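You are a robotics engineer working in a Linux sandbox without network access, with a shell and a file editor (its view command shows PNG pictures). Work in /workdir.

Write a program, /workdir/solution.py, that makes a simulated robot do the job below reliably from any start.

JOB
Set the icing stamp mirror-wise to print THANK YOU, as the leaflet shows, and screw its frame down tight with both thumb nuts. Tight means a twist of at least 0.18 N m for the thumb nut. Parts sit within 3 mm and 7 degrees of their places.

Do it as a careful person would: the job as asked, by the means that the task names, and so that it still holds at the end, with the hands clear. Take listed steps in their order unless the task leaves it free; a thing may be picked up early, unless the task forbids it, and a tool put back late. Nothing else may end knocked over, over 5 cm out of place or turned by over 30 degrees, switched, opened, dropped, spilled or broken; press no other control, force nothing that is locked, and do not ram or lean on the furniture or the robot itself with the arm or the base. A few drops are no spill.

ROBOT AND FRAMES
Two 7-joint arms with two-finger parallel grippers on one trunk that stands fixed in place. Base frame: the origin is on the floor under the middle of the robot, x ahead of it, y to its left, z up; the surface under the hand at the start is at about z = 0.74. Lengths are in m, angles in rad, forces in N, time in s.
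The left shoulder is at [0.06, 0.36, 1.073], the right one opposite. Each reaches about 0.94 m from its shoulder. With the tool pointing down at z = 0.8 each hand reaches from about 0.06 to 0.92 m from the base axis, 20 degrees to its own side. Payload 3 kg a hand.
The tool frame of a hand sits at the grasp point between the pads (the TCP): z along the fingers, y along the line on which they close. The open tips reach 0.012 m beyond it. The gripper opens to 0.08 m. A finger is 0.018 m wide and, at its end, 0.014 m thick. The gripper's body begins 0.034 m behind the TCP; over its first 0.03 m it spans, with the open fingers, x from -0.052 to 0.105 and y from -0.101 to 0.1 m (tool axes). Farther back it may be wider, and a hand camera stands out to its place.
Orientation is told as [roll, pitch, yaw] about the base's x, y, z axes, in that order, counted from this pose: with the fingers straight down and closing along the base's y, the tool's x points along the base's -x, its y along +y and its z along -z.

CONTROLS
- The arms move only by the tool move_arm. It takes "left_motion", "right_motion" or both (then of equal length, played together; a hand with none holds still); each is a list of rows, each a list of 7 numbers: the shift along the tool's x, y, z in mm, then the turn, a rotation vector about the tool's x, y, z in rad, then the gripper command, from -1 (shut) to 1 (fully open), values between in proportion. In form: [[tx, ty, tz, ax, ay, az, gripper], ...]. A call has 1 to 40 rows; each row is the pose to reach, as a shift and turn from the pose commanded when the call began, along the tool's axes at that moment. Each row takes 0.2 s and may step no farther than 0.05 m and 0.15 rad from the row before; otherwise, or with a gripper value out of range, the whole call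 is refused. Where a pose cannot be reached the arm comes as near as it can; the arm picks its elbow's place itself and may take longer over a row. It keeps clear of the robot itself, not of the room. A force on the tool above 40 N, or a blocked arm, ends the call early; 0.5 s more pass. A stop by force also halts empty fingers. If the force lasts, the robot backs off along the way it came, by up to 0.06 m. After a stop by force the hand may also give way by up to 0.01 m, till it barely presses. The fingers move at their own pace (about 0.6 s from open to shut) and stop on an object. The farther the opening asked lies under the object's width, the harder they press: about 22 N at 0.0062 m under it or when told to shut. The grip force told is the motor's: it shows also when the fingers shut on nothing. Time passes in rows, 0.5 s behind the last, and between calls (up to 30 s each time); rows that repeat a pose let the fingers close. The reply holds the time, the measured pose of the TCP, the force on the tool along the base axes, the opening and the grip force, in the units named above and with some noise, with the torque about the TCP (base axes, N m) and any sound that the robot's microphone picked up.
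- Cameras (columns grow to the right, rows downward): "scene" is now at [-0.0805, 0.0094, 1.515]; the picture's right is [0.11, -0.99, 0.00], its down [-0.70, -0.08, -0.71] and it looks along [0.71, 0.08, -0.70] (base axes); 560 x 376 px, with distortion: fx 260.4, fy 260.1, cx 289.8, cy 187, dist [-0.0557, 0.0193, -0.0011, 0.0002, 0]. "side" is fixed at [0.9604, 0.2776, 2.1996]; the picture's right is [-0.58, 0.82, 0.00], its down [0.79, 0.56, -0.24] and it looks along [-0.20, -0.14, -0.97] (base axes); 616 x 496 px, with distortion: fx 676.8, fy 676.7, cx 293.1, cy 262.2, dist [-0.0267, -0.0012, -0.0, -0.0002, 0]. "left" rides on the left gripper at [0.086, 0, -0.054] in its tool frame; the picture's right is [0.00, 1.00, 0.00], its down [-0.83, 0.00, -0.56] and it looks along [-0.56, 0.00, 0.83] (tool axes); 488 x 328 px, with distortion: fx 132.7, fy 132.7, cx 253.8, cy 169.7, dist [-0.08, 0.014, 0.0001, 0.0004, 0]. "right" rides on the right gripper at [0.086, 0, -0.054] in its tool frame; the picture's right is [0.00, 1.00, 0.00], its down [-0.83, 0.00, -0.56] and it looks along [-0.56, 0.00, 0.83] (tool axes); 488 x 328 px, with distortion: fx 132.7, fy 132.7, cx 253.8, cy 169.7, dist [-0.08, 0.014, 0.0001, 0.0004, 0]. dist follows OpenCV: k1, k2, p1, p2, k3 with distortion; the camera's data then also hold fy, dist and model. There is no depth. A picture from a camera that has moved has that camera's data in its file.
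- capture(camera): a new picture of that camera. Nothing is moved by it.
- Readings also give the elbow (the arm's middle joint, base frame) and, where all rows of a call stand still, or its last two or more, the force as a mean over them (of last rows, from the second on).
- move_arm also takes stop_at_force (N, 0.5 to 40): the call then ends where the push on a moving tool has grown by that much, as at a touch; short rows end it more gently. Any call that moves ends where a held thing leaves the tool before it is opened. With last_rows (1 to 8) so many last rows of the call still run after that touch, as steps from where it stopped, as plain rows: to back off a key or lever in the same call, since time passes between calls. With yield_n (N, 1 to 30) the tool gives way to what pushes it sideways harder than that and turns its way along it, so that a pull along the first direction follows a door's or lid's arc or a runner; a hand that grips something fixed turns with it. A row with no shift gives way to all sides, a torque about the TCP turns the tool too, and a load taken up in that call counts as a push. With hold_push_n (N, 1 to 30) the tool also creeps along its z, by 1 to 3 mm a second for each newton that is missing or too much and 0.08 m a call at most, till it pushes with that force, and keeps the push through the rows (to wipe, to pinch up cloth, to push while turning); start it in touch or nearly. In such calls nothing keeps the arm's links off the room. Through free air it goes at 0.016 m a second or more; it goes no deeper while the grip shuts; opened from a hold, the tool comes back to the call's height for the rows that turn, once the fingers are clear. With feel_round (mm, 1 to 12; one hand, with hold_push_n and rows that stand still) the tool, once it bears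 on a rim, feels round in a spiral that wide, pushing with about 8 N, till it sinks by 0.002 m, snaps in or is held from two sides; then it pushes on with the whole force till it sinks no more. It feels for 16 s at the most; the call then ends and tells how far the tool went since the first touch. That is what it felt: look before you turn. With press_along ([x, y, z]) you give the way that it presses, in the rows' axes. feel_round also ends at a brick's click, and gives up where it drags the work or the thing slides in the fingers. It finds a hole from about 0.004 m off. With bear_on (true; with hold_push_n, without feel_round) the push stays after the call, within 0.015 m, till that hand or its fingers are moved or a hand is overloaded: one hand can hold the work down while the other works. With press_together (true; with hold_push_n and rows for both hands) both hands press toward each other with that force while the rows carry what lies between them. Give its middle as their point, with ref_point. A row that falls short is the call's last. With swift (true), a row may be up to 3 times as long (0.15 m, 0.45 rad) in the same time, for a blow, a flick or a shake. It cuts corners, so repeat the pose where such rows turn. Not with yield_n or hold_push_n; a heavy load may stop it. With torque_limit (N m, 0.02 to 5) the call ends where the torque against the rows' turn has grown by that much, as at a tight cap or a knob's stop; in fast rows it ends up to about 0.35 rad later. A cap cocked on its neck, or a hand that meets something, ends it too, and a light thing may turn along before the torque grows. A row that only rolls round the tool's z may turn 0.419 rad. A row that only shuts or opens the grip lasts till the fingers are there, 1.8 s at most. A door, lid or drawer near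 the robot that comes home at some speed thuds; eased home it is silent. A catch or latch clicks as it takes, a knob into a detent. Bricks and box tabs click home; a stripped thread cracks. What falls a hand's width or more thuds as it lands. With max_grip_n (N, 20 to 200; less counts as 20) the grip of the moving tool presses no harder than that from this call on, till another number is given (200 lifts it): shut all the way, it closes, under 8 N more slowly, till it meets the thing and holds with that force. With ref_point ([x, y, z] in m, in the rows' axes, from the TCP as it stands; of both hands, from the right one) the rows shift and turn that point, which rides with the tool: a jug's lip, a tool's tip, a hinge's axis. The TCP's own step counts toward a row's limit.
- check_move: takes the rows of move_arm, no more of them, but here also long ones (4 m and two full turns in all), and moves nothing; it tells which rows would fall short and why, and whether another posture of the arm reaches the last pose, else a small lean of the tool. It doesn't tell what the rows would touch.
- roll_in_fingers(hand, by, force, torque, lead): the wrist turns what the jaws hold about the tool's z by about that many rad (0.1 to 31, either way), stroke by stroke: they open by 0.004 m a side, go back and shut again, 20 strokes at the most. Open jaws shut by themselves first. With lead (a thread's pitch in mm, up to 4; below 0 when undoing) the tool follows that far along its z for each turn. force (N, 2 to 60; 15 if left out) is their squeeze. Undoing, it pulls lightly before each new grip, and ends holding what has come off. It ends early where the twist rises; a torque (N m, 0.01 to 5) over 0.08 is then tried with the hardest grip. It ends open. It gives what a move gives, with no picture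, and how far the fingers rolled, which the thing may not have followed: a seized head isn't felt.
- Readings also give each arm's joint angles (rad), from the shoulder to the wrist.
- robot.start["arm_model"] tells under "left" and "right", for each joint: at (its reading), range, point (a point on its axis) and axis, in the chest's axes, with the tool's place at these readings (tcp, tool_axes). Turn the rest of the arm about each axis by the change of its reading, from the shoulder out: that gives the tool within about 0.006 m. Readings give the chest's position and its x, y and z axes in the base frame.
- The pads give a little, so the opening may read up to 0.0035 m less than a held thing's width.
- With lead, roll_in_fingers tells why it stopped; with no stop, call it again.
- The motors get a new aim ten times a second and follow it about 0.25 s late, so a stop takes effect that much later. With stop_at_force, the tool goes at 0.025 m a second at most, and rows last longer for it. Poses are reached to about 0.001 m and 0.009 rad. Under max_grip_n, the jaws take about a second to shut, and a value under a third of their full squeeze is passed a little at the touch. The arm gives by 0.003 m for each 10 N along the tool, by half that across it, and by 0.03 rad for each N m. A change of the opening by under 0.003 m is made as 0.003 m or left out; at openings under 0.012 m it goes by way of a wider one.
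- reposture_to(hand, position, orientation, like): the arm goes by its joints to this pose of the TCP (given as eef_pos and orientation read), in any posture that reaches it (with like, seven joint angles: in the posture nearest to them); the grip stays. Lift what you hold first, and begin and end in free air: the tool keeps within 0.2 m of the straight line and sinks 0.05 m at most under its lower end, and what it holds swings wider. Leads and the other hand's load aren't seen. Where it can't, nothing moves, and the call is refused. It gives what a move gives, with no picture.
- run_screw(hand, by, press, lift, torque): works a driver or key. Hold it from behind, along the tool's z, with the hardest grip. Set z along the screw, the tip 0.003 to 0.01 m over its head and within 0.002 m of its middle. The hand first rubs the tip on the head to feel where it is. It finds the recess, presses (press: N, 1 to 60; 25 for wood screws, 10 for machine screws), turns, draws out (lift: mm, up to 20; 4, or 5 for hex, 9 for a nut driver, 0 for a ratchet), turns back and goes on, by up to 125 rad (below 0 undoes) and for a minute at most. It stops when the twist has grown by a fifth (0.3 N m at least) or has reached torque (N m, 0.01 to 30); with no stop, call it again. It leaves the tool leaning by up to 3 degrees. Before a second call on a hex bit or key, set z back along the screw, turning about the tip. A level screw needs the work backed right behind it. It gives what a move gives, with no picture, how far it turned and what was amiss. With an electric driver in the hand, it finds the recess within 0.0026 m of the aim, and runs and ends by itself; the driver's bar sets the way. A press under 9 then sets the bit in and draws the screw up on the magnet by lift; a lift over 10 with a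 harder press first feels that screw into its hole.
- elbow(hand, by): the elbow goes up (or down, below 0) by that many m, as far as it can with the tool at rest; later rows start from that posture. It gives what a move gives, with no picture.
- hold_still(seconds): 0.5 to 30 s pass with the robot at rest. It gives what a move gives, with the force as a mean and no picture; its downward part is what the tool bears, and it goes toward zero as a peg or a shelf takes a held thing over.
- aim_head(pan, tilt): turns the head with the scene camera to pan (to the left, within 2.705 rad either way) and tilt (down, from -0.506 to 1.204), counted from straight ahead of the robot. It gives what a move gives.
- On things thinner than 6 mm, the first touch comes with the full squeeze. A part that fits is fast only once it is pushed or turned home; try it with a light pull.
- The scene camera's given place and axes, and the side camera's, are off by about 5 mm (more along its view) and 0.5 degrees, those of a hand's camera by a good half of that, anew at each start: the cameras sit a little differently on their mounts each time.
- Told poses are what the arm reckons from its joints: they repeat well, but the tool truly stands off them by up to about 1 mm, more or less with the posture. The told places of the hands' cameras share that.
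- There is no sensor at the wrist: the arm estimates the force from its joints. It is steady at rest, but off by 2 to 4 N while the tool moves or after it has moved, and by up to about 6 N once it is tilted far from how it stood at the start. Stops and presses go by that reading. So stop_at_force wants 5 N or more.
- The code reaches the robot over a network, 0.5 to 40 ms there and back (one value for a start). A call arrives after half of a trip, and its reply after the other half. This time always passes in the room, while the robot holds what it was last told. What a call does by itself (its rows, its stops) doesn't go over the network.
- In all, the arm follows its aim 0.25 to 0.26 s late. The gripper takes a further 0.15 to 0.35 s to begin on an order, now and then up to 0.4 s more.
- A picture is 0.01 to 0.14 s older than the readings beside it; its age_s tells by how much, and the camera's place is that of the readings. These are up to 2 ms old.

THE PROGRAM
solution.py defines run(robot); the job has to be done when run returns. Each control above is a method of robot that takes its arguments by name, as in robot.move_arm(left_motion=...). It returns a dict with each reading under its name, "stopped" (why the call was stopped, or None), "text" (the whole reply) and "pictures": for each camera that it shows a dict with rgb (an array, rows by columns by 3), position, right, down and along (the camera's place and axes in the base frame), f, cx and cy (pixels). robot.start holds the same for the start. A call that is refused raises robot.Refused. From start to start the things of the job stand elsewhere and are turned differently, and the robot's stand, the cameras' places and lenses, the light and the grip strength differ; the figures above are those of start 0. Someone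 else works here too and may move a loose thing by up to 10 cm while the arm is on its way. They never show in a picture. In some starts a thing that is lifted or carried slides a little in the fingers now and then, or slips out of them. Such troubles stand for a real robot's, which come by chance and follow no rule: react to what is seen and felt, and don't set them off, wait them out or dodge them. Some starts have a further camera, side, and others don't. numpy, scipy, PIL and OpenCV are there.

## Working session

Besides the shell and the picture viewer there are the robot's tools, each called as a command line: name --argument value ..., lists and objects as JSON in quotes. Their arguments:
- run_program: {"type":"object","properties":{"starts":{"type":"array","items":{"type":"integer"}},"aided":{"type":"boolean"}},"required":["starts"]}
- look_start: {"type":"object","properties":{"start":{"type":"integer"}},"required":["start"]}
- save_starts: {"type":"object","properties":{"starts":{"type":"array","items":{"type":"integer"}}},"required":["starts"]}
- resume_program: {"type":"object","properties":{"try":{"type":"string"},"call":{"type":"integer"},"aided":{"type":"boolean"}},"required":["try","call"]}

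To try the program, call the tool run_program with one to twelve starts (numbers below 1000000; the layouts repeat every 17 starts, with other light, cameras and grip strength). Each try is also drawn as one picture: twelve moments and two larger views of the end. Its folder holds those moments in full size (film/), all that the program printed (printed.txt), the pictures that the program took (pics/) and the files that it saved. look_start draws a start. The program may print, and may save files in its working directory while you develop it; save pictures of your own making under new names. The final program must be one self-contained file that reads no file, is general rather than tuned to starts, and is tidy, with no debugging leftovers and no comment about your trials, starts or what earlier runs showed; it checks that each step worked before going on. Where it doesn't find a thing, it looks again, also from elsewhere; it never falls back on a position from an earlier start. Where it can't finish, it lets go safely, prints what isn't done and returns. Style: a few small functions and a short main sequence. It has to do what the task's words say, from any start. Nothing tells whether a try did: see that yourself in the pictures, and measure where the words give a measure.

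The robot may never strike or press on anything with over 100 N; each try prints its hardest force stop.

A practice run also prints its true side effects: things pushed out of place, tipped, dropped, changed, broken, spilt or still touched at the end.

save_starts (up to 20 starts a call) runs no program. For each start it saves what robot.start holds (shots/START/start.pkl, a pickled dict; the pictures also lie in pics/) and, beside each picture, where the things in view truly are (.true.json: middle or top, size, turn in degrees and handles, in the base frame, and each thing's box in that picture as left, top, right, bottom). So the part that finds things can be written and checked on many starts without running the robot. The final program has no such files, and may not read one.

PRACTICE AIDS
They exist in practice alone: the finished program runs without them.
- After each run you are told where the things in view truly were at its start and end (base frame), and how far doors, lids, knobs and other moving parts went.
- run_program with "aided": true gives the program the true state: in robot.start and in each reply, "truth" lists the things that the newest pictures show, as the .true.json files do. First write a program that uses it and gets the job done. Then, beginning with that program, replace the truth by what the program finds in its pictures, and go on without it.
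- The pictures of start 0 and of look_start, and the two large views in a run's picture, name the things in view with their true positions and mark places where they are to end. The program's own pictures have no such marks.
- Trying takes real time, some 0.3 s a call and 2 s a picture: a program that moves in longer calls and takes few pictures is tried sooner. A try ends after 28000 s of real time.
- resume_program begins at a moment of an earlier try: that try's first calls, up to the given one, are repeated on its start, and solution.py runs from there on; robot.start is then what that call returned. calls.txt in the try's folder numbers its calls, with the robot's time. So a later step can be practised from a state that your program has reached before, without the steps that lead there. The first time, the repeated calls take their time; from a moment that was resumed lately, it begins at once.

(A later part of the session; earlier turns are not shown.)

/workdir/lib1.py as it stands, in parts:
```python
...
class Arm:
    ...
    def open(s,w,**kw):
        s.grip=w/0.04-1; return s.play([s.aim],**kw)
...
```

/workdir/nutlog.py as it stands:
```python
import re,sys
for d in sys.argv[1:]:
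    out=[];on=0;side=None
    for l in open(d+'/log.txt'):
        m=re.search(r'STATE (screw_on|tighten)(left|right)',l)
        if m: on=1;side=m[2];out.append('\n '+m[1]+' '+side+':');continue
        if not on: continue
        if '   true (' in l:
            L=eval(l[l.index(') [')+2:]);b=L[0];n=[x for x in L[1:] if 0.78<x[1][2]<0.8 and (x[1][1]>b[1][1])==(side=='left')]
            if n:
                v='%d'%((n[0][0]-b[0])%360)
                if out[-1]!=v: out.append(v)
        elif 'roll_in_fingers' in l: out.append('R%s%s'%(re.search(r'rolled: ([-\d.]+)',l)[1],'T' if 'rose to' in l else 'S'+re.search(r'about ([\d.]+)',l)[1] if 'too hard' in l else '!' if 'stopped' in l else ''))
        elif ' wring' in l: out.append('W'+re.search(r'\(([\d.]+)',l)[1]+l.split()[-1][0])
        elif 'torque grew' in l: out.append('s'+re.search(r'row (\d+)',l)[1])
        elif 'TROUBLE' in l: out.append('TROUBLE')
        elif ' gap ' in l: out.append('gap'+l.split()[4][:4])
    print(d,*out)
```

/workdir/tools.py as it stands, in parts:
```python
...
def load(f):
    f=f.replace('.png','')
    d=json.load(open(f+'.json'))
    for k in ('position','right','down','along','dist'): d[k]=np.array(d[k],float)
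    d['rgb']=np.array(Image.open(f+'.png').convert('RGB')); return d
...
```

run_program --starts '[0,2,4,5,6,7]' --aided true

```text
start 0: the program ran to its end; ended at 283 s after 184 calls; force stops 0; side effects: none; picture: runs/029_start0/film.png
truly, at the start (base frame, m): stamp block middle [0.751, 0.077, 0.771], turned 90.0 degrees; letter t tile middle [0.625, 0.406, 0.764], turned 47.0 degrees; letter h tile middle [0.524, 0.017, 0.75], turned 38.0 degrees; letter a tile middle [0.852, -0.027, 0.764], turned 162.0 degrees; letter n tile middle [0.852, 0.404, 0.764], turned -169.0 degrees; letter k tile middle [0.69, 0.387, 0.764], turned 93.0 degrees; heart tile middle [0.63, -0.111, 0.764], turned 24.0 degrees; letter y tile middle [0.856, -0.093, 0.764], turned -84.0 degrees; letter o tile middle [0.731, 0.274, 0.764], turned 31.0 degrees; letter u tile middle [0.751, -0.197, 0.758], turned -32.0 degrees; heart tile middle [0.784, 0.4, 0.764], turned -60.0 degrees; stamp frame middle [0.614, 0.107, 0.771], turned -87.0 degrees; thumb nut middle [0.579, 0.34, 0.757], turned 149.0 degrees; thumb nut middle [0.577, -0.07, 0.757], turned -97.0 degrees; frame rest middle [0.614, 0.107, 0.758], turned -87.0 degrees; blue prep board middle [0.709, 0.113, 0.746], turned -87.0 degrees
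truly, at the end (base frame, m): stamp block middle [0.751, 0.077, 0.771], turned 90.0 degrees; letter t tile middle [0.625, 0.406, 0.764], turned 47.0 degrees; letter h tile middle [0.587, 0.271, 0.764], turned -46.0 degrees; letter a tile middle [0.852, -0.027, 0.764], turned 162.0 degrees; letter n tile middle [0.852, 0.404, 0.764], turned -169.0 degrees; letter k tile middle [0.772, 0.123, 0.784], turned -90.0 degrees; heart tile middle [0.63, -0.111, 0.764], turned 24.0 degrees; letter y tile middle [0.856, -0.093, 0.764], turned -84.0 degrees; letter o tile middle [0.731, 0.274, 0.764], turned 31.0 degrees; letter u tile middle [0.751, -0.197, 0.758], turned -32.0 degrees; heart tile middle [0.784, 0.4, 0.764], turned -60.0 degrees; stamp frame middle [0.614, 0.107, 0.771], turned -87.0 degrees; thumb nut middle [0.579, 0.34, 0.757], turned 149.0 degrees; thumb nut middle [0.577, -0.07, 0.757], turned -97.0 degrees; frame rest middle [0.614, 0.107, 0.758], turned -87.0 degrees; blue prep board middle [0.709, 0.113, 0.746], turned -87.0 degrees
truly, parts that move: door lever turns from 0 (shut) to 40 (open) degrees: -0 at the start, -0 to -0 on the way, -0 at the end
Stopped, because the left hand did not get to its place: None. Not done: setting the tiles, laying the frame, screwing on the left nut, screwing on the right nut, tightening the left nut, tightening the right nut.
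grip 22.5 elbow 0.4979 troubles 14

start 2: the program ran to its end; ended at 1402 s after 784 calls; force stops 0; side effects: none; picture: runs/029_start2/film.png
truly, at the start (base frame, m): stamp block middle [0.76, 0.111, 0.771], turned -88.0 degrees; letter t tile middle [0.693, 0.404, 0.764], turned 10.0 degrees; letter h tile middle [0.681, -0.072, 0.764], turned -45.0 degrees; letter a tile middle [0.529, -0.082, 0.758], turned -118.0 degrees; letter n tile middle [0.652, 0.312, 0.764], turned -122.0 degrees; letter k tile middle [0.749, 0.352, 0.764], turned -52.0 degrees; heart tile middle [0.812, -0.172, 0.764], turned -175.0 degrees; letter y tile middle [0.619, -0.071, 0.764], turned -84.0 degrees; letter o tile middle [0.731, 0.304, 0.764], turned 116.0 degrees; letter u tile middle [0.747, -0.174, 0.764], turned -120.0 degrees; heart tile middle [0.616, 0.392, 0.764], turned -106.0 degrees; stamp frame middle [0.605, 0.107, 0.771], turned -88.0 degrees; thumb nut middle [0.852, 0.215, 0.757], turned 14.0 degrees; thumb nut middle [0.648, -0.184, 0.757], turned 144.0 degrees; frame rest middle [0.605, 0.107, 0.758], turned -88.0 degrees; blue prep board middle [0.7, 0.109, 0.746], turned -88.0 degrees
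truly, at the end (base frame, m): stamp block middle [0.763, 0.108, 0.771], turned -89.0 degrees; letter t tile middle [0.786, 0.062, 0.784], turned -89.0 degrees; letter h tile middle [0.786, 0.085, 0.784], turned 91.0 degrees; letter a tile middle [0.786, 0.108, 0.784], turned -89.0 degrees; letter n tile middle [0.785, 0.131, 0.784], turned 91.0 degrees; letter k tile middle [0.785, 0.154, 0.784], turned -89.0 degrees; heart tile middle [0.742, 0.061, 0.784], turned -89.0 degrees; letter y tile middle [0.742, 0.084, 0.784], turned -89.0 degrees; letter o tile middle [0.742, 0.107, 0.784], turned 91.0 degrees; letter u tile middle [0.741, 0.13, 0.784], turned -89.0 degrees; heart tile middle [0.741, 0.153, 0.784], turned -89.0 degrees; stamp frame middle [0.764, 0.108, 0.784], turned -89.0 degrees; thumb nut middle [0.762, 0.202, 0.785], turned -53.0 degrees; thumb nut middle [0.765, 0.014, 0.785], turned 99.0 degrees; door lever middle [0.389, 0.722, 1.021], turned to -0.0 degrees (shut 0.0, open 40.0)
truly, parts that move: door lever turns from 0 (shut) to 40 (open) degrees: -0 at the start, -0 to -0 on the way, -0 at the end
Done: the stamp is set and screwed down.
grip 32.6 elbow 0.4241 troubles 0

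start 4: the program ran to its end; ended at 1807 s after 1038 calls; force stops 0; side effects: none; picture: runs/029_start4/film.png
truly, at the start (base frame, m): stamp block middle [0.763, -0.003, 0.771], turned -89.0 degrees; letter t tile middle [0.643, 0.292, 0.764], turned -136.0 degrees; letter h tile middle [0.641, -0.246, 0.764], turned -46.0 degrees; letter a tile middle [0.874, -0.323, 0.75], turned 130.0 degrees; letter n tile middle [0.744, 0.212, 0.764], turned -136.0 degrees; letter k tile middle [0.837, 0.178, 0.764], turned 46.0 degrees; heart tile middle [0.672, -0.316, 0.758], turned -31.0 degrees; letter y tile middle [0.788, -0.213, 0.764], turned 5.0 degrees; letter o tile middle [0.554, 0.308, 0.757], turned -179.0 degrees; letter u tile middle [0.695, -0.244, 0.764], turned 71.0 degrees; heart tile middle [0.886, -0.052, 0.756], turned -66.0 degrees; stamp frame middle [0.608, -0.005, 0.771], turned -89.0 degrees; thumb nut middle [0.838, 0.265, 0.757], turned -64.0 degrees; thumb nut middle [0.605, -0.302, 0.757], turned -11.0 degrees; frame rest middle [0.608, -0.005, 0.758], turned -89.0 degrees; blue prep board middle [0.703, -0.004, 0.746], turned -89.0 degrees
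truly, at the end (base frame, m): stamp block middle [0.751, -0.004, 0.771], turned -92.0 degrees; letter t tile middle [0.772, -0.051, 0.784], turned -92.0 degrees; letter h tile middle [0.773, -0.028, 0.784], turned 88.0 degrees; letter a tile middle [0.773, -0.005, 0.784], turned -92.0 degrees; letter n tile middle [0.774, 0.018, 0.784], turned 88.0 degrees; letter k tile middle [0.775, 0.041, 0.784], turned -92.0 degrees; heart tile middle [0.728, -0.049, 0.784], turned -92.0 degrees; letter y tile middle [0.729, -0.026, 0.784], turned -92.0 degrees; letter o tile middle [0.73, -0.003, 0.784], turned 88.0 degrees; letter u tile middle [0.73, 0.02, 0.784], turned -92.0 degrees; heart tile middle [0.731, 0.043, 0.784], turned -92.0 degrees; stamp frame middle [0.751, -0.003, 0.784], turned -91.0 degrees; thumb nut middle [0.754, 0.09, 0.785], turned -115.0 degrees; thumb nut middle [0.748, -0.098, 0.785], turned -62.0 degrees; door lever middle [0.389, 0.622, 1.021], turned to -0.0 degrees (shut 0.0, open 40.0)
truly, parts that move: door lever turns from 0 (shut) to 40 (open) degrees: -0 at the start, -0 to -0 on the way, -0 at the end
Done: the stamp is set and screwed down.
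grip 43.1 elbow 0.426 troubles 2

start 5: the program ran to its end; ended at 1612 s after 913 calls; force stops 0; side effects: none; picture: runs/029_start5/film.png
truly, at the start (base frame, m): stamp block middle [0.763, 0.015, 0.771], turned -88.0 degrees; letter t tile middle [0.668, 0.148, 0.764], turned -2.0 degrees; letter h tile middle [0.889, -0.161, 0.757], turned -76.0 degrees; letter a tile middle [0.675, -0.194, 0.764], turned 156.0 degrees; letter n tile middle [0.69, 0.304, 0.764], turned 103.0 degrees; letter k tile middle [0.605, 0.337, 0.75], turned 120.0 degrees; heart tile middle [0.832, -0.202, 0.764], turned -175.0 degrees; letter y tile middle [0.607, -0.209, 0.764], turned -144.0 degrees; letter o tile middle [0.623, 0.147, 0.764], turned 170.0 degrees; letter u tile middle [0.764, -0.223, 0.764], turned 19.0 degrees; heart tile middle [0.842, 0.171, 0.764], turned -25.0 degrees; stamp frame middle [0.608, 0.01, 0.771], turned -88.0 degrees; thumb nut middle [0.602, 0.227, 0.757], turned 17.0 degrees; thumb nut middle [0.528, -0.124, 0.745], turned -111.0 degrees; frame rest middle [0.608, 0.01, 0.758], turned -88.0 degrees; blue prep board middle [0.703, 0.013, 0.746], turned -88.0 degrees
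truly, at the end (base frame, m): stamp block middle [0.756, 0.011, 0.771], turned -91.0 degrees; letter t tile middle [0.777, -0.036, 0.784], turned -91.0 degrees; letter h tile middle [0.777, -0.013, 0.784], turned 89.0 degrees; letter a tile middle [0.778, 0.01, 0.784], turned -91.0 degrees; letter n tile middle [0.778, 0.033, 0.784], turned -91.0 degrees; letter k tile middle [0.779, 0.056, 0.784], turned -91.0 degrees; heart tile middle [0.732, -0.035, 0.784], turned -91.0 degrees; letter y tile middle [0.733, -0.012, 0.784], turned -91.0 degrees; letter o tile middle [0.734, 0.011, 0.784], turned -91.0 degrees; letter u tile middle [0.734, 0.034, 0.784], turned -91.0 degrees; heart tile middle [0.735, 0.057, 0.784], turned -91.0 degrees; stamp frame middle [0.756, 0.012, 0.784], turned -91.0 degrees; thumb nut middle [0.758, 0.105, 0.785], turned -20.0 degrees; thumb nut middle [0.753, -0.083, 0.785], turned -145.0 degrees; door lever middle [0.389, 0.672, 1.021], turned to -0.0 degrees (shut 0.0, open 40.0)
truly, parts that move: door lever turns from 0 (shut) to 40 (open) degrees: -0 at the start, -0 to -0 on the way, -0 at the end
Done: the stamp is set and screwed down.
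grip 22.8 elbow 0.5191 troubles 1

start 6: the program ran to its end; ended at 1490 s after 832 calls; force stops 0; side effects: none; picture: runs/029_start6/film.png
truly, at the start (base frame, m): stamp block middle [0.762, -0.018, 0.771], turned -88.0 degrees; letter t tile middle [0.533, 0.257, 0.764], turned 29.0 degrees; letter h tile middle [0.684, -0.298, 0.764], turned -17.0 degrees; letter a tile middle [0.867, -0.297, 0.764], turned -58.0 degrees; letter n tile middle [0.818, 0.273, 0.764], turned -164.0 degrees; letter k tile middle [0.675, 0.132, 0.764], turned -4.0 degrees; heart tile middle [0.776, -0.215, 0.764], turned 87.0 degrees; letter y tile middle [0.716, 0.127, 0.764], turned -85.0 degrees; letter o tile middle [0.881, 0.284, 0.751], turned -64.0 degrees; letter u tile middle [0.715, -0.221, 0.764], turned 145.0 degrees; heart tile middle [0.641, 0.264, 0.764], turned -26.0 degrees; stamp frame middle [0.607, -0.023, 0.771], turned -88.0 degrees; thumb nut middle [0.694, 0.263, 0.757], turned 135.0 degrees; thumb nut middle [0.806, -0.175, 0.757], turned -173.0 degrees; frame rest middle [0.607, -0.023, 0.758], turned -88.0 degrees; blue prep board middle [0.702, -0.02, 0.746], turned -88.0 degrees
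truly, at the end (base frame, m): stamp block middle [0.754, -0.02, 0.771], turned -89.0 degrees; letter t tile middle [0.777, -0.066, 0.784], turned -89.0 degrees; letter h tile middle [0.776, -0.043, 0.784], turned 91.0 degrees; letter a tile middle [0.776, -0.02, 0.784], turned -89.0 degrees; letter n tile middle [0.775, 0.004, 0.784], turned -89.0 degrees; letter k tile middle [0.775, 0.026, 0.784], turned -89.0 degrees; heart tile middle [0.731, 0.025, 0.784], turned -89.0 degrees; letter y tile middle [0.732, -0.044, 0.784], turned -89.0 degrees; letter o tile middle [0.732, -0.021, 0.784], turned -89.0 degrees; letter u tile middle [0.731, 0.002, 0.784], turned -89.0 degrees; heart tile middle [0.733, -0.067, 0.784], turned -89.0 degrees; stamp frame middle [0.755, -0.02, 0.784], turned -89.0 degrees; thumb nut middle [0.752, 0.074, 0.785], turned 92.0 degrees; thumb nut middle [0.756, -0.114, 0.785], turned 126.0 degrees; door lever middle [0.389, 0.622, 1.021], turned to -0.0 degrees (shut 0.0, open 40.0)
truly, parts that move: door lever turns from 0 (shut) to 40 (open) degrees: -0 at the start, -0 to -0 on the way, -0 at the end
Done: the stamp is set and screwed down.
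grip 45.9 elbow 0.413 troubles 0

start 7: the program ran to its end; ended at 1903 s after 969 calls; force stops 0; side effects: none; picture: runs/029_start7/film.png
truly, at the start (base frame, m): stamp block middle [0.758, 0.103, 0.771], turned -90.0 degrees; letter t tile middle [0.893, 0.255, 0.751], turned -121.0 degrees; letter h tile middle [0.603, -0.073, 0.764], turned -69.0 degrees; letter a tile middle [0.811, -0.082, 0.764], turned 24.0 degrees; letter n tile middle [0.709, 0.376, 0.764], turned -177.0 degrees; letter k tile middle [0.723, 0.302, 0.764], turned 39.0 degrees; heart tile middle [0.604, -0.238, 0.752], turned -81.0 degrees; letter y tile middle [0.793, -0.179, 0.764], turned -20.0 degrees; letter o tile middle [0.799, 0.273, 0.764], turned -104.0 degrees; letter u tile middle [0.728, -0.154, 0.764], turned 113.0 degrees; heart tile middle [0.756, 0.399, 0.764], turned 147.0 degrees; stamp frame middle [0.603, 0.103, 0.771], turned -90.0 degrees; thumb nut middle [0.554, 0.295, 0.757], turned 8.0 degrees; thumb nut middle [0.715, -0.049, 0.757], turned -87.0 degrees; frame rest middle [0.603, 0.103, 0.758], turned -90.0 degrees; blue prep board middle [0.698, 0.103, 0.746], turned -90.0 degrees
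truly, at the end (base frame, m): stamp block middle [0.775, 0.096, 0.771], turned -97.0 degrees; letter t tile middle [0.792, 0.048, 0.784], turned -96.0 degrees; letter h tile middle [0.794, 0.07, 0.784], turned 83.0 degrees; letter a tile middle [0.797, 0.093, 0.784], turned -97.0 degrees; letter n tile middle [0.8, 0.116, 0.784], turned -97.0 degrees; letter k tile middle [0.802, 0.139, 0.784], turned -97.0 degrees; heart tile middle [0.748, 0.053, 0.784], turned -97.0 degrees; letter y tile middle [0.751, 0.075, 0.784], turned -97.0 degrees; letter o tile middle [0.753, 0.098, 0.784], turned 83.0 degrees; letter u tile middle [0.756, 0.121, 0.784], turned -97.0 degrees; heart tile middle [0.759, 0.144, 0.784], turned -97.0 degrees; stamp frame middle [0.775, 0.097, 0.784], turned -96.0 degrees; thumb nut middle [0.786, 0.19, 0.785], turned -40.0 degrees; thumb nut middle [0.764, 0.003, 0.785], turned -165.0 degrees; door lever middle [0.389, 0.722, 1.021], turned to -0.0 degrees (shut 0.0, open 40.0)
truly, parts that move: door lever turns from 0 (shut) to 40 (open) degrees: -0 at the start, -0 to -0 on the way, -0 at the end
Done: the stamp is set and screwed down.
grip 28.9 elbow 0.5291 troubles 0
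```

```bash
cd /workdir; cut -c1-200 runs/029_start0/log.txt | grep -v "locate B" | sed -n 1,90p
```

```text
[6 9s]  spot_frame (611.4 107.2 767.0 yaw -86.7 tilt 0.0) 0.96 stamp frame [0.614, 0.107, 0.771] yaw -87.0 tilt 0;
[6 9s] overview (707.3 115.8 752.0 yaw -86.7 tilt 0.0) (746.9 76.4 776.6 yaw -89.6 tilt 0.0) (611.4 107.2 767.0 yaw -86.7 tilt 0.0)
[20 28s] mount right [-2.33  0.17 -2.76 -3.66  4.64  0.99] (750.1 78.0 776.6 yaw -89.3 tilt 0.0) TRUE stamp block d=[ 0.9 -1.  -5.6] yaw 90.0 tilt 0
[40 57s] mount left [-0.36  1.5  -1.86 -2.43  1.62  0.96] (750.9 77.2 776.6 yaw -89.7 tilt 0.0) TRUE stamp block d=[ 0.1 -0.2 -5.6] yaw 90.0 tilt 0
[40 57s] drawn (750.9 77.2 776.6 yaw -89.7 tilt 0.0) TRUE stamp block d=[ 0.1 -0.2 -5.6] yaw 90.0 tilt 0
[40 57s] survey
[94 126s]   locate FRAME 16 0.86 moved [1.12 0.79 0.  ] -0.00
[94 126s] loose tile:0.46(853,404) Y:0.62(856,-92) K:0.58(690,387) A:0.96(852,-27) nut:0.87(580,340) tile:0.43(730,274) nut:0.87(575,-69) T:0.68(625,406) U:0.80(751,-195) heart:1.20(785,399) heart:1.1
[94 126s] STATE bring K
[106 176s] examine left K -> K 0.98 (690.6 387.2 762.0 yaw 92.0 tilt 0.0) TRUE letter k tile d=[-0.6 -0.2  2. ] yaw 93.0 tilt 0
[106 176s]  take left (690.6 387.2 772.0 yaw 92.0 lean 0) open 39 cost 2.7
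[117 195s]  held [-0.27  0.   10.5 ] width 0.0194 22.5
[126 207s]   in hand letter k tile [-0.34 -0.56  8.61] yaw -90.0 tilt 1 w 0.0194
[127 209s]   go True (771.7 123.5 800.5 yaw -89.8 lean 0) err [-0.18  0.02 -0.6 ] F [0.1, 1.3, -0.6]
[132 212s]   go True (771.7 123.5 792.0 yaw -89.8 lean 0) err [ 0.52 -0.08  0.6 ] F [0.0, 1.3, 1.4]
[135 214s]    looks K 0.66
[135 214s]  check True (-47.2 21.5 5.4 yaw 1.4 tilt 0.0) TRUE letter k tile d=[ 0.1 -2.3  2. ] yaw -90.0 tilt 0
[135 214s] STATE bring N
[154 242s] examine left tile -> tile 0.72 (525.5 17.2 749.4 yaw 94.1 tilt 90.7) TRUE letter h tile d=[-1.5 -0.2  0.6] yaw 38.0 tilt 90
[154 242s]  fitting cost 1005.0
[154 242s]  regrasp cost 19.5 left (582.0 276.0 777.3 yaw -45.0 lean -32)
[154 242s]  take left (516.0 10.0 760.1 yaw -142.6 lean 48) open 39 cost 5.4
[162 260s]  held [-0.42 -0.   16.72] width 0.0194 22.1
[165 266s]     ELBOW move_arm [0.2879, 0.4579, 1.286] [0.0219, -0.372, 1.3972] [0.5831, 0.2762, 0.8339] [0.5003, -0.4, 1.15]
[166 268s]     ELBOW move_arm [0.3051, 0.4979, 1.24] [0.0219, -0.372, 1.3972] [0.5832, 0.2761, 0.7776] [0.5002, -0.4001, 1.15]
[167 269s]     ELBOW move_arm [0.306, 0.4951, 1.24] [0.0219, -0.372, 1.3972] [0.5821, 0.276, 0.7765] [0.5003, -0.4001, 1.1499]
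[168 270s]     ELBOW move_arm [0.288, 0.4581, 1.285] [0.0219, -0.372, 1.3972] [0.5828, 0.277, 0.8344] [0.5005, -0.3992, 1.1501]
[168 270s] STATE bring N
[169 271s]     ELBOW elbow [0.288, 0.445, 1.29] [0.0219, -0.372, 1.3972] [0.5831, 0.276, 0.834] [0.5002, -0.4, 1.15]
[170 273s] TROUBLE in travel the left hand did not get to its place: None
[170 273s] let_go left False
[170 273s] let_go right False
[171 273s] TROUBLE in travel the left hand did not get to its place: None
[171 273s] STATE bring N
[172 274s] TROUBLE in travel the left hand did not get to its place: None
[172 274s] let_go left False
[172 274s] let_go right False
[173 275s] TROUBLE in travel the left hand did not get to its place: None
[173 275s] STATE bring N
[174 275s] TROUBLE in travel the left hand did not get to its place: None
[174 275s] let_go left False
[174 275s] let_go right False
[175 276s] TROUBLE in travel the left hand did not get to its place: None
[175 276s] STATE bring N
[176 277s] TROUBLE in travel the left hand did not get to its place: None
[176 277s] let_go left False
[176 277s] let_go right False
[177 278s] TROUBLE in travel the left hand did not get to its place: None
[177 278s] STATE bring N
[178 278s] TROUBLE in travel the left hand did not get to its place: None
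[178 278s] let_go left False
[178 278s] let_go right False
[179 279s] TROUBLE in travel the left hand did not get to its place: None
[179 279s] STATE bring N
[180 280s] TROUBLE in travel the left hand did not get to its place: None
[180 280s] let_go left False
[180 280s] let_go right False
[181 280s] TROUBLE in travel the left hand did not get to its place: None
[181 280s] STATE bring N
[182 281s] TROUBLE in travel the left hand did not get to its place: None
[182 281s] let_go left False
[184 283s] TROUBLE in travel the left hand did not get to its place: None
[184 283s] let_go right False
[184 283s] END real 476 cpu 113 pictures 35 rss 508 elbows 0.4979 -0.3809 37
```

```bash
cd /workdir; for s in 4 5 7; do echo == $s; grep -E "ELBOW|TROUBLE|SLID" runs/029_start$s/log.txt | cut -c1-170 | head -30; done; python nutlog.py runs/029_start[24567]; tail -qn1 runs/029_*/log.txt
```

```text
== 4
[287 447s] TROUBLE in fit the A did not go into its place
[584 888s]     ELBOW move_arm [0.0241, 0.426, 1.391] [0.0201, -0.3808, 1.3961] [0.5026, 0.4017, 1.1495] [0.4991, -0.4005, 1.1495]
[585 888s]     ELBOW move_arm [0.0241, 0.426, 1.391] [0.0201, -0.3808, 1.3961] [0.5027, 0.4015, 1.1495] [0.4991, -0.4005, 1.1496]
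[586 889s]     ELBOW move_arm [0.022, 0.4259, 1.3909] [0.0201, -0.3808, 1.3961] [0.5001, 0.4001, 1.1504] [0.4991, -0.4005, 1.1496]
[587 891s]     ELBOW move_arm [0.0209, 0.426, 1.3911] [0.2348, -0.3311, 1.347] [0.4996, 0.4, 1.1499] [0.6721, -0.2909, 0.9643]
[588 893s]     ELBOW move_arm [0.0209, 0.426, 1.3911] [0.3589, -0.2929, 1.186] [0.4997, 0.4001, 1.1498] [0.8016, -0.2093, 0.826]
[590 896s]     ELBOW move_arm [0.0209, 0.426, 1.3911] [0.359, -0.32, 1.1989] [0.4997, 0.4001, 1.1498] [0.7872, -0.2047, 0.8255]
[591 898s]     ELBOW move_arm [0.0209, 0.426, 1.3911] [0.3579, -0.342, 1.2049] [0.4997, 0.4, 1.1498] [0.7769, -0.2017, 0.8254]
[593 899s]     ELBOW elbow [0.0209, 0.426, 1.3911] [0.3521, -0.3099, 1.2109] [0.4997, 0.4003, 1.1497] [0.7771, -0.2014, 0.8252]
[594 902s]     ELBOW move_arm [0.0209, 0.426, 1.3911] [0.3242, -0.3561, 1.265] [0.4997, 0.3998, 1.1498] [0.7084, -0.2288, 0.8256]
[596 904s]     ELBOW elbow [0.0209, 0.426, 1.3911] [0.3242, -0.3561, 1.265] [0.4997, 0.3998, 1.1498] [0.7085, -0.2288, 0.8256]
[597 905s]     ELBOW move_arm [0.0209, 0.426, 1.3911] [0.3589, -0.3389, 1.2029] [0.4998, 0.3999, 1.1499] [0.787, -0.213, 0.835]
[598 908s]     ELBOW move_arm [0.0209, 0.426, 1.3911] [0.3718, -0.3358, 1.1661] [0.4997, 0.3998, 1.1499] [0.7871, -0.213, 0.772]
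[599 909s]     ELBOW move_arm [0.0209, 0.426, 1.3911] [0.3718, -0.3361, 1.1669] [0.4997, 0.3999, 1.1498] [0.7872, -0.213, 0.7724]
[600 910s]     ELBOW move_arm [0.0209, 0.426, 1.3911] [0.3718, -0.3361, 1.1669] [0.4997, 0.3999, 1.1498] [0.7872, -0.213, 0.7723]
[601 911s]     ELBOW move_arm [0.0209, 0.426, 1.3911] [0.3579, -0.3359, 1.2041] [0.5001, 0.3998, 1.1497] [0.7868, -0.2133, 0.8342]
[602 912s]     ELBOW elbow [0.0209, 0.426, 1.3911] [0.3579, -0.3359, 1.2041] [0.4998, 0.3997, 1.1498] [0.7871, -0.2136, 0.835]
[603 914s]     ELBOW move_arm [0.0209, 0.426, 1.3911] [0.3421, -0.275, 1.2141] [0.4997, 0.4, 1.1498] [0.7499, -0.106, 0.8347]
[604 916s]     ELBOW move_arm [0.0209, 0.426, 1.3911] [0.326, -0.2278, 1.209] [0.4997, 0.3999, 1.1498] [0.7215, -0.0253, 0.8353]
[606 918s]     ELBOW move_arm [0.0209, 0.426, 1.3911] [0.3342, -0.2248, 1.1901] [0.4997, 0.3999, 1.1499] [0.7216, -0.0257, 0.8006]
[607 919s]     ELBOW move_arm [0.0209, 0.426, 1.3911] [0.3341, -0.225, 1.1888] [0.4997, 0.3999, 1.1498] [0.7214, -0.0256, 0.8004]
[608 920s]     ELBOW move_arm [0.0209, 0.426, 1.3911] [0.3341, -0.2251, 1.1899] [0.4997, 0.3999, 1.1498] [0.7214, -0.0256, 0.8005]
[609 920s]     ELBOW move_arm [0.0209, 0.426, 1.3911] [0.3341, -0.2252, 1.189] [0.4998, 0.3999, 1.1498] [0.7211, -0.0246, 0.8004]
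[610 921s]     ELBOW move_arm [0.0209, 0.426, 1.3911] [0.334, -0.2261, 1.189] [0.4997, 0.3998, 1.1498] [0.7223, -0.0249, 0.8003]
[611 922s]     ELBOW move_arm [0.0209, 0.426, 1.3911] [0.3361, -0.2252, 1.184] [0.4997, 0.3998, 1.1499] [0.7222, -0.025, 0.7923]
[612 923s]     ELBOW move_arm [0.0209, 0.426, 1.3911] [0.3361, -0.2252, 1.184] [0.4998, 0.3998, 1.1498] [0.722, -0.0248, 0.7913]
[613 924s]     ELBOW move_arm [0.0209, 0.426, 1.3911] [0.3259, -0.2261, 1.2082] [0.4998, 0.3999, 1.1498] [0.7217, -0.0252, 0.8348]
[697 1034s] TROUBLE in fit the heart did not go into its place
== 5
[144 241s]     ELBOW move_arm [0.247, 0.4598, 1.3211] [0.023, -0.3671, 1.3969] [0.6008, 0.3465, 0.8323] [0.5, -0.3997, 1.1501]
[145 242s]     ELBOW elbow [0.2499, 0.4401, 1.3269] [0.023, -0.3671, 1.3969] [0.6008, 0.3464, 0.8324] [0.5001, -0.3997, 1.1501]
[146 244s]     ELBOW move_arm [0.2402, 0.4978, 1.3079] [0.023, -0.3671, 1.3969] [0.6023, 0.3454, 0.8356] [0.5, -0.3998, 1.1501]
[147 248s]     ELBOW move_arm [0.2799, 0.5191, 1.2548] [0.023, -0.3671, 1.3969] [0.6024, 0.3456, 0.7583] [0.4999, -0.3999, 1.1501]
[148 249s]     ELBOW move_arm [0.2799, 0.5191, 1.2548] [0.023, -0.3671, 1.3969] [0.6023, 0.3456, 0.7584] [0.5, -0.3998, 1.1501]
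[149 250s]     ELBOW move_arm [0.2799, 0.5191, 1.2548] [0.023, -0.3671, 1.3969] [0.6023, 0.3456, 0.7584] [0.5, -0.3998, 1.1501]
[150 251s]     ELBOW move_arm [0.2401, 0.5, 1.3069] [0.023, -0.3671, 1.3969] [0.6023, 0.3455, 0.8349] [0.5002, -0.3997, 1.1501]
[285 452s]     ELBOW move_arm [0.0211, 0.432, 1.3888] [0.0238, -0.3561, 1.398] [0.4996, 0.3995, 1.1504] [0.5001, -0.3994, 1.1501]
[286 454s]     ELBOW move_arm [0.0211, 0.432, 1.3888] [0.254, -0.3432, 1.3351] [0.4992, 0.3997, 1.1506] [0.7114, -0.2666, 0.9672]
[287 456s]     ELBOW move_arm [0.0211, 0.432, 1.3888] [0.3778, -0.289, 1.0912] [0.4996, 0.3995, 1.1504] [0.8757, -0.1642, 0.8246]
[289 459s]     ELBOW move_arm [0.0211, 0.432, 1.3888] [0.379, -0.2982, 1.1019] [0.4995, 0.3995, 1.1504] [0.8655, -0.1591, 0.8253]
[290 461s]     ELBOW move_arm [0.0211, 0.432, 1.3888] [0.38, -0.304, 1.1029] [0.4995, 0.3995, 1.1504] [0.8584, -0.1555, 0.8254]
[292 464s]     ELBOW move_arm [0.0211, 0.432, 1.3888] [0.377, -0.3409, 1.149] [0.4996, 0.3994, 1.1504] [0.8104, -0.1798, 0.825]
[294 468s]     ELBOW elbow [0.0211, 0.432, 1.3888] [0.375, -0.331, 1.1539] [0.4995, 0.3995, 1.1504] [0.8105, -0.1796, 0.8251]
[295 469s]     ELBOW move_arm [0.0211, 0.432, 1.3888] [0.382, -0.3251, 1.118] [0.4996, 0.3995, 1.1504] [0.8905, -0.1608, 0.8349]
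[296 473s]     ELBOW move_arm [0.0211, 0.432, 1.3888] [0.382, -0.312, 1.053] [0.4996, 0.3994, 1.1504] [0.8912, -0.1602, 0.7598]
[297 474s]     ELBOW move_arm [0.0212, 0.431, 1.389] [0.3831, -0.3118, 1.0531] [0.4996, 0.3994, 1.1504] [0.8911, -0.1603, 0.7598]
[298 475s]     ELBOW move_arm [0.021, 0.4321, 1.3891] [0.382, -0.3121, 1.0529] [0.4995, 0.3995, 1.1504] [0.8912, -0.1603, 0.7598]
[299 476s]     ELBOW move_arm [0.021, 0.431, 1.3891] [0.3818, -0.325, 1.117] [0.4994, 0.3995, 1.1504] [0.8909, -0.1605, 0.8349]
[300 477s]     ELBOW elbow [0.021, 0.431, 1.3891] [0.379, -0.3121, 1.1219] [0.4996, 0.3993, 1.1504] [0.891, -0.1605, 0.835]
[301 480s]     ELBOW move_arm [0.021, 0.431, 1.3891] [0.3589, -0.3161, 1.1961] [0.4995, 0.3995, 1.1504] [0.7957, -0.1562, 0.8348]
[302 483s]     ELBOW move_arm [0.021, 0.431, 1.3891] [0.3461, -0.309, 1.2229] [0.4996, 0.3994, 1.1505] [0.7089, -0.1523, 0.8355]
[303 486s]     ELBOW move_arm [0.021, 0.431, 1.3891] [0.3409, -0.304, 1.229] [0.4996, 0.3993, 1.1505] [0.6357, -0.149, 0.8349]
[304 489s]     ELBOW move_arm [0.021, 0.431, 1.3891] [0.3581, -0.3011, 1.1919] [0.4996, 0.3994, 1.1505] [0.6353, -0.1494, 0.7713]
[305 491s]     ELBOW move_arm [0.021, 0.431, 1.3891] [0.3581, -0.3011, 1.1919] [0.4996, 0.3994, 1.1505] [0.6352, -0.1494, 0.7713]
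[306 492s]     ELBOW move_arm [0.021, 0.431, 1.3891] [0.341, -0.3021, 1.2289] [0.4998, 0.3994, 1.1504] [0.6356, -0.1497, 0.8345]
[307 492s]     ELBOW elbow [0.021, 0.431, 1.3891] [0.341, -0.3021, 1.2289] [0.4996, 0.3994, 1.1505] [0.6358, -0.1497, 0.8347]
[308 494s]     ELBOW move_arm [0.021, 0.431, 1.3891] [0.3, -0.274, 1.277] [0.4996, 0.3994, 1.1505] [0.6437, -0.146, 0.8295]
[309 496s]     ELBOW move_arm [0.021, 0.431, 1.3891] [0.2798, -0.2511, 1.289] [0.4996, 0.3994, 1.1504] [0.6491, -0.1444, 0.8251]
[311 497s]     ELBOW elbow [0.021, 0.431, 1.3891] [0.2798, -0.2511, 1.289] [0.4996, 0.3994, 1.1505] [0.6491, -0.1444, 0.8251]
== 7
[137 226s]     ELBOW move_arm [0.272, 0.4259, 1.313] [0.0199, -0.3889, 1.3961] [0.6293, 0.3735, 0.8246] [0.4995, -0.3995, 1.1497]
[280 442s]     ELBOW move_arm [0.3018, 0.4368, 1.278] [0.021, -0.4171, 1.3919] [0.7149, 0.3144, 0.835] [0.4998, -0.4, 1.1498]
[282 445s]     ELBOW move_arm [0.236, 0.515, 1.2998] [0.0219, -0.4168, 1.3922] [0.6077, 0.3542, 0.8347] [0.4999, -0.3999, 1.1499]
[283 448s]     ELBOW move_arm [0.2649, 0.5291, 1.263] [0.0219, -0.4168, 1.3922] [0.6073, 0.3543, 0.7797] [0.4999, -0.3998, 1.1498]
[284 449s]     ELBOW move_arm [0.2649, 0.5291, 1.263] [0.0219, -0.4168, 1.3922] [0.6072, 0.3542, 0.7797] [0.5, -0.3998, 1.1498]
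[285 450s]     ELBOW move_arm [0.236, 0.5161, 1.3] [0.0219, -0.4168, 1.3922] [0.6072, 0.3541, 0.8349] [0.4999, -0.3996, 1.1498]
[286 451s]     ELBOW elbow [0.2488, 0.4491, 1.3239] [0.0219, -0.4168, 1.3922] [0.6076, 0.3542, 0.8351] [0.4998, -0.4001, 1.1497]
[295 469s]     ELBOW move_arm [0.231, 0.4301, 1.3421] [0.0219, -0.4168, 1.3922] [0.548, 0.3459, 0.8247] [0.4999, -0.3999, 1.1497]
[366 579s]     ELBOW move_arm [0.2921, 0.439, 1.289] [0.0219, -0.4161, 1.392] [0.6754, 0.3939, 0.8263] [0.4999, -0.3998, 1.1497]
[560 866s]     ELBOW move_arm [0.023, 0.427, 1.3899] [0.026, -0.344, 1.3969] [0.5012, 0.4003, 1.1503] [0.5014, -0.4, 1.1499]
[561 869s]     ELBOW move_arm [0.022, 0.428, 1.39] [0.2771, -0.341, 1.3158] [0.501, 0.4003, 1.1504] [0.6202, -0.2342, 0.8246]
[563 870s]     ELBOW elbow [0.022, 0.428, 1.39] [0.2771, -0.341, 1.3158] [0.501, 0.4003, 1.1504] [0.6203, -0.2344, 0.8248]
[564 872s]     ELBOW move_arm [0.0221, 0.427, 1.3901] [0.277, -0.3729, 1.317] [0.501, 0.4002, 1.1504] [0.6051, -0.2306, 0.8253]
[565 873s]     ELBOW elbow [0.0221, 0.427, 1.3901] [0.2709, -0.345, 1.322] [0.501, 0.4003, 1.1504] [0.6052, -0.2303, 0.825]
[566 876s]     ELBOW move_arm [0.0221, 0.427, 1.3901] [0.2719, -0.3681, 1.3208] [0.501, 0.4003, 1.1504] [0.5954, -0.227, 0.8248]
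[568 877s]     ELBOW elbow [0.0221, 0.427, 1.3901] [0.2629, -0.3269, 1.3271] [0.501, 0.4005, 1.1503] [0.5954, -0.2265, 0.8252]
[569 880s]     ELBOW move_arm [0.0221, 0.427, 1.3901] [0.2301, -0.3591, 1.3519] [0.501, 0.4002, 1.1504] [0.5279, -0.2555, 0.8252]
[571 880s]     ELBOW elbow [0.0221, 0.427, 1.3901] [0.2301, -0.3591, 1.3519] [0.501, 0.4003, 1.1504] [0.5279, -0.2555, 0.8251]
[572 883s]     ELBOW move_arm [0.0221, 0.427, 1.3901] [0.2361, -0.332, 1.347] [0.5009, 0.4002, 1.1504] [0.5486, -0.2552, 0.8249]
[573 886s]     ELBOW move_arm [0.0221, 0.427, 1.3901] [0.2398, -0.2998, 1.339] [0.501, 0.4002, 1.1504] [0.5705, -0.2544, 0.8252]
[574 889s]     ELBOW move_arm [0.0221, 0.427, 1.3901] [0.243, -0.2701, 1.3281] [0.501, 0.4002, 1.1504] [0.5892, -0.2537, 0.8252]
[575 889s]     ELBOW elbow [0.0221, 0.427, 1.3901] [0.243, -0.2701, 1.3281] [0.501, 0.4002, 1.1504] [0.5893, -0.2536, 0.8254]
[576 892s]     ELBOW move_arm [0.0221, 0.427, 1.3901] [0.2441, -0.237, 1.313] [0.501, 0.4003, 1.1503] [0.605, -0.2532, 0.825]
[578 896s]     ELBOW elbow [0.0221, 0.427, 1.3901] [0.249, -0.257, 1.3191] [0.5009, 0.4003, 1.1504] [0.605, -0.2531, 0.8249]
[579 898s]     ELBOW move_arm [0.0221, 0.427, 1.3901] [0.2901, -0.2739, 1.2881] [0.5009, 0.4003, 1.1504] [0.6084, -0.2444, 0.831]
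[580 899s]     ELBOW elbow [0.0221, 0.427, 1.3901] [0.2899, -0.2728, 1.2878] [0.501, 0.4003, 1.1504] [0.608, -0.244, 0.8306]
[581 902s]     ELBOW move_arm [0.0221, 0.427, 1.3901] [0.3341, -0.287, 1.2341] [0.501, 0.4002, 1.1504] [0.6109, -0.2372, 0.8351]
[582 905s]     ELBOW move_arm [0.0221, 0.427, 1.3901] [0.3541, -0.2831, 1.1918] [0.501, 0.4002, 1.1504] [0.611, -0.2372, 0.7583]
[583 906s]     ELBOW move_arm [0.0221, 0.427, 1.3901] [0.3541, -0.2831, 1.1918] [0.501, 0.4002, 1.1504] [0.6109, -0.2373, 0.758]
[584 907s]     ELBOW move_arm [0.0221, 0.427, 1.3901] [0.354, -0.2829, 1.193] [0.501, 0.4002, 1.1504] [0.6097, -0.2374, 0.7583]
runs/029_start2 
 screw_on left: gapinf 76 R19.548 33 R18.71T 43 gap-1.7 
 screw_on right: gapinf 230 R16.581 355 R16.232 138 R4.887T 203 gap-2.1 
 tighten left: 44 s7 44 s7 44 s7 W0.22T 43 s7 41 s8 38 s8 W0.35T 36 gap-1.4 
 tighten right: 204 203 s7 206 s7 207 s8 W0.22T 208 s13 200 s14 198 189 s7 W0.35T 188 gap-2.3
runs/029_start4 
 screw_on left: gapinf 24 R16.581 152 R16.581 283 R4.677T 353 gap-1.7 
 screw_on right: gapinf 76 R16.406 214 R17.104 317 R4.433T 57 gap-1.5 
 tighten left: 353 354 s7 355 s8 356 s8 W0.22T 358 s18 338 s8 338 s8 W0.35T 337 gap-1.4 
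 tighten right: 57 56 s7 56 s8 56 s7 W0.22T 58 s15 46 s7 44 s11 W0.35T 30 gap-1.6
runs/029_start5 
 screw_on left: gapinf 105 R16.598 232 R19.74 175 R1.396T 73 gap-2.2 
 screw_on right: gapinf 337 R17.279 72 R17.279 164 R3.421T 311 gap-1.5 
 tighten left: 73 s8 73 s8 73 s7 W0.22T 73 s8 72 s17 71 s8 W0.35T 71 gap-2.2 
 tighten right: 311 s7 310 s7 309 s7 W0.22T 309 307 s8 307 s8 307 306 s8 W0.35T 306 gap-1.4
runs/029_start6 
 screw_on left: gapinf 223 R16.598 352 R16.598 113 R6.248T 191 gap-2.0 
 screw_on right: gapinf 252 R16.406 32 R17.279 131 R3.892T 228 gap-1.3 
 tighten left: 191 s7 189 s7 186 s7 W0.22T 185 s8 184 s8 184 s8 W0.35T 181 gap-1.8 
 tighten right: 228 s7 226 s7 225 s7 W0.22T 221 s8 218 s8 215 s8 W0.35T 215 gap-1.3
runs/029_start7 
 screw_on left: gapinf 97 98 R16.581 232 R19.722 176 R16.581 67 R13.509T 58 gap-1.7 
 screw_on right: gapinf 326 327 R15.533 156 R15.882 327 R9.023T 307 gap-1.3 
 tighten left: 59 s11 58 s9 59 s9 W0.22T 59 58 s12 58 s12 57 s13 W0.35T 57 gap-1.9 
 tighten right: 307 308 s8 308 s8 308 s9 W0.22T 307 s10 306 s15 293 s16 W0.35T 292 gap-1.4
[184 283s] END real 476 cpu 113 pictures 35 rss 508 elbows 0.4979 -0.3809 37
[784 1402s] END real 2026 cpu 58 pictures 137 rss 383 elbows 0.4241 -0.4101 100
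[1038 1807s] END real 2513 cpu 160 pictures 163 rss 512 elbows 0.426 -0.401 128
[913 1612s] END real 2379 cpu 127 pictures 155 rss 521 elbows 0.5191 -0.4439 119
[832 1490s] END real 2367 cpu 151 pictures 143 rss 526 elbows 0.413 -0.4119 110
[969 1903s] END real 2824 cpu 165 pictures 154 rss 509 elbows 0.5291 -0.4442 142
```

```bash
cd /workdir; sed -n 160,176p runs/029_start0/calls.txt | cut -c1-420; ls runs/029_start0; python - <<'E'
import pickle
d=pickle.load(open('shots/0/start.pkl','rb'))
print(d['arm_model']['left'])
print(d['arm_model']['right']['range'])
E
```

```text
160 258.1 s move_arm
161 258.8 s move_arm
162 259.9 s move_arm
163 261.0 s move_arm
164 263.3 s move_arm
165 265.6 s move_arm
166 268.4 s move_arm
167 269.3 s move_arm
168 270.2 s move_arm
169 271.3 s elbow
170 272.6 s move_arm
171 273.3 s move_arm
172 274.0 s move_arm
173 274.7 s move_arm
174 275.4 s move_arm
175 276.1 s move_arm
176 276.8 s move_arm
calls.txt
film
film.png
log.txt
pics
printed.txt
solution.py
state_135.pkl
state_168.pkl
state_171.pkl
state_173.pkl
state_175.pkl
state_177.pkl
state_179.pkl
state_181.pkl
state_94.pkl
views.pkl
{'at': [0.19443, -0.19007, 0.1014, 2.20069, 0.02112, 1.12905, 0.28484], 'range': [[-2.86234, 2.86234], [-1.72788, 1.72788], [-2.86234, 2.86234], [0.10472, 3.03687], [-2.86234, 2.86234], [-0.57596, 3.12414], [-3.64774, 2.07694]], 'point': [[0.06, 0.36, 0.0], [0.06, 0.36, 0.0], [0.0014, 0.3715, 0.3103], [0.0789, 0.3478, 0.3258], [0.4455, 0.2385, 0.2366], [0.4455, 0.2385, 0.2366], [0.53, 0.2138, 0.1297]], 'axis': [[0.0, 0.0, -1.0], [0.1932, 0.9812, 0.0], [0.1853, -0.0365, -0.982], [0.2898, 0.9569, 0.0191], [-0.868, 0.2543, 0.4266], [0.2812, 0.9597, 0.0], [-0.0009, 0.0003, 1.0]], 'slides': [False, False, False, False, False, False, False], 'tcp': [0.5301, 0.2137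, 0.0297], 'tool_axes': [[-1.0, 0.0002, -0.0009], [0.0002, 1.0, -0.0003], [0.0009, -0.0003, -1.0]]}
[[-2.86234, 2.86234], [-1.72788, 1.72788], [-2.86234, 2.86234], [0.10472, 3.03687], [-2.86234, 2.86234], [-0.57596, 3.12414], [-3.64774, 2.07694]]
```

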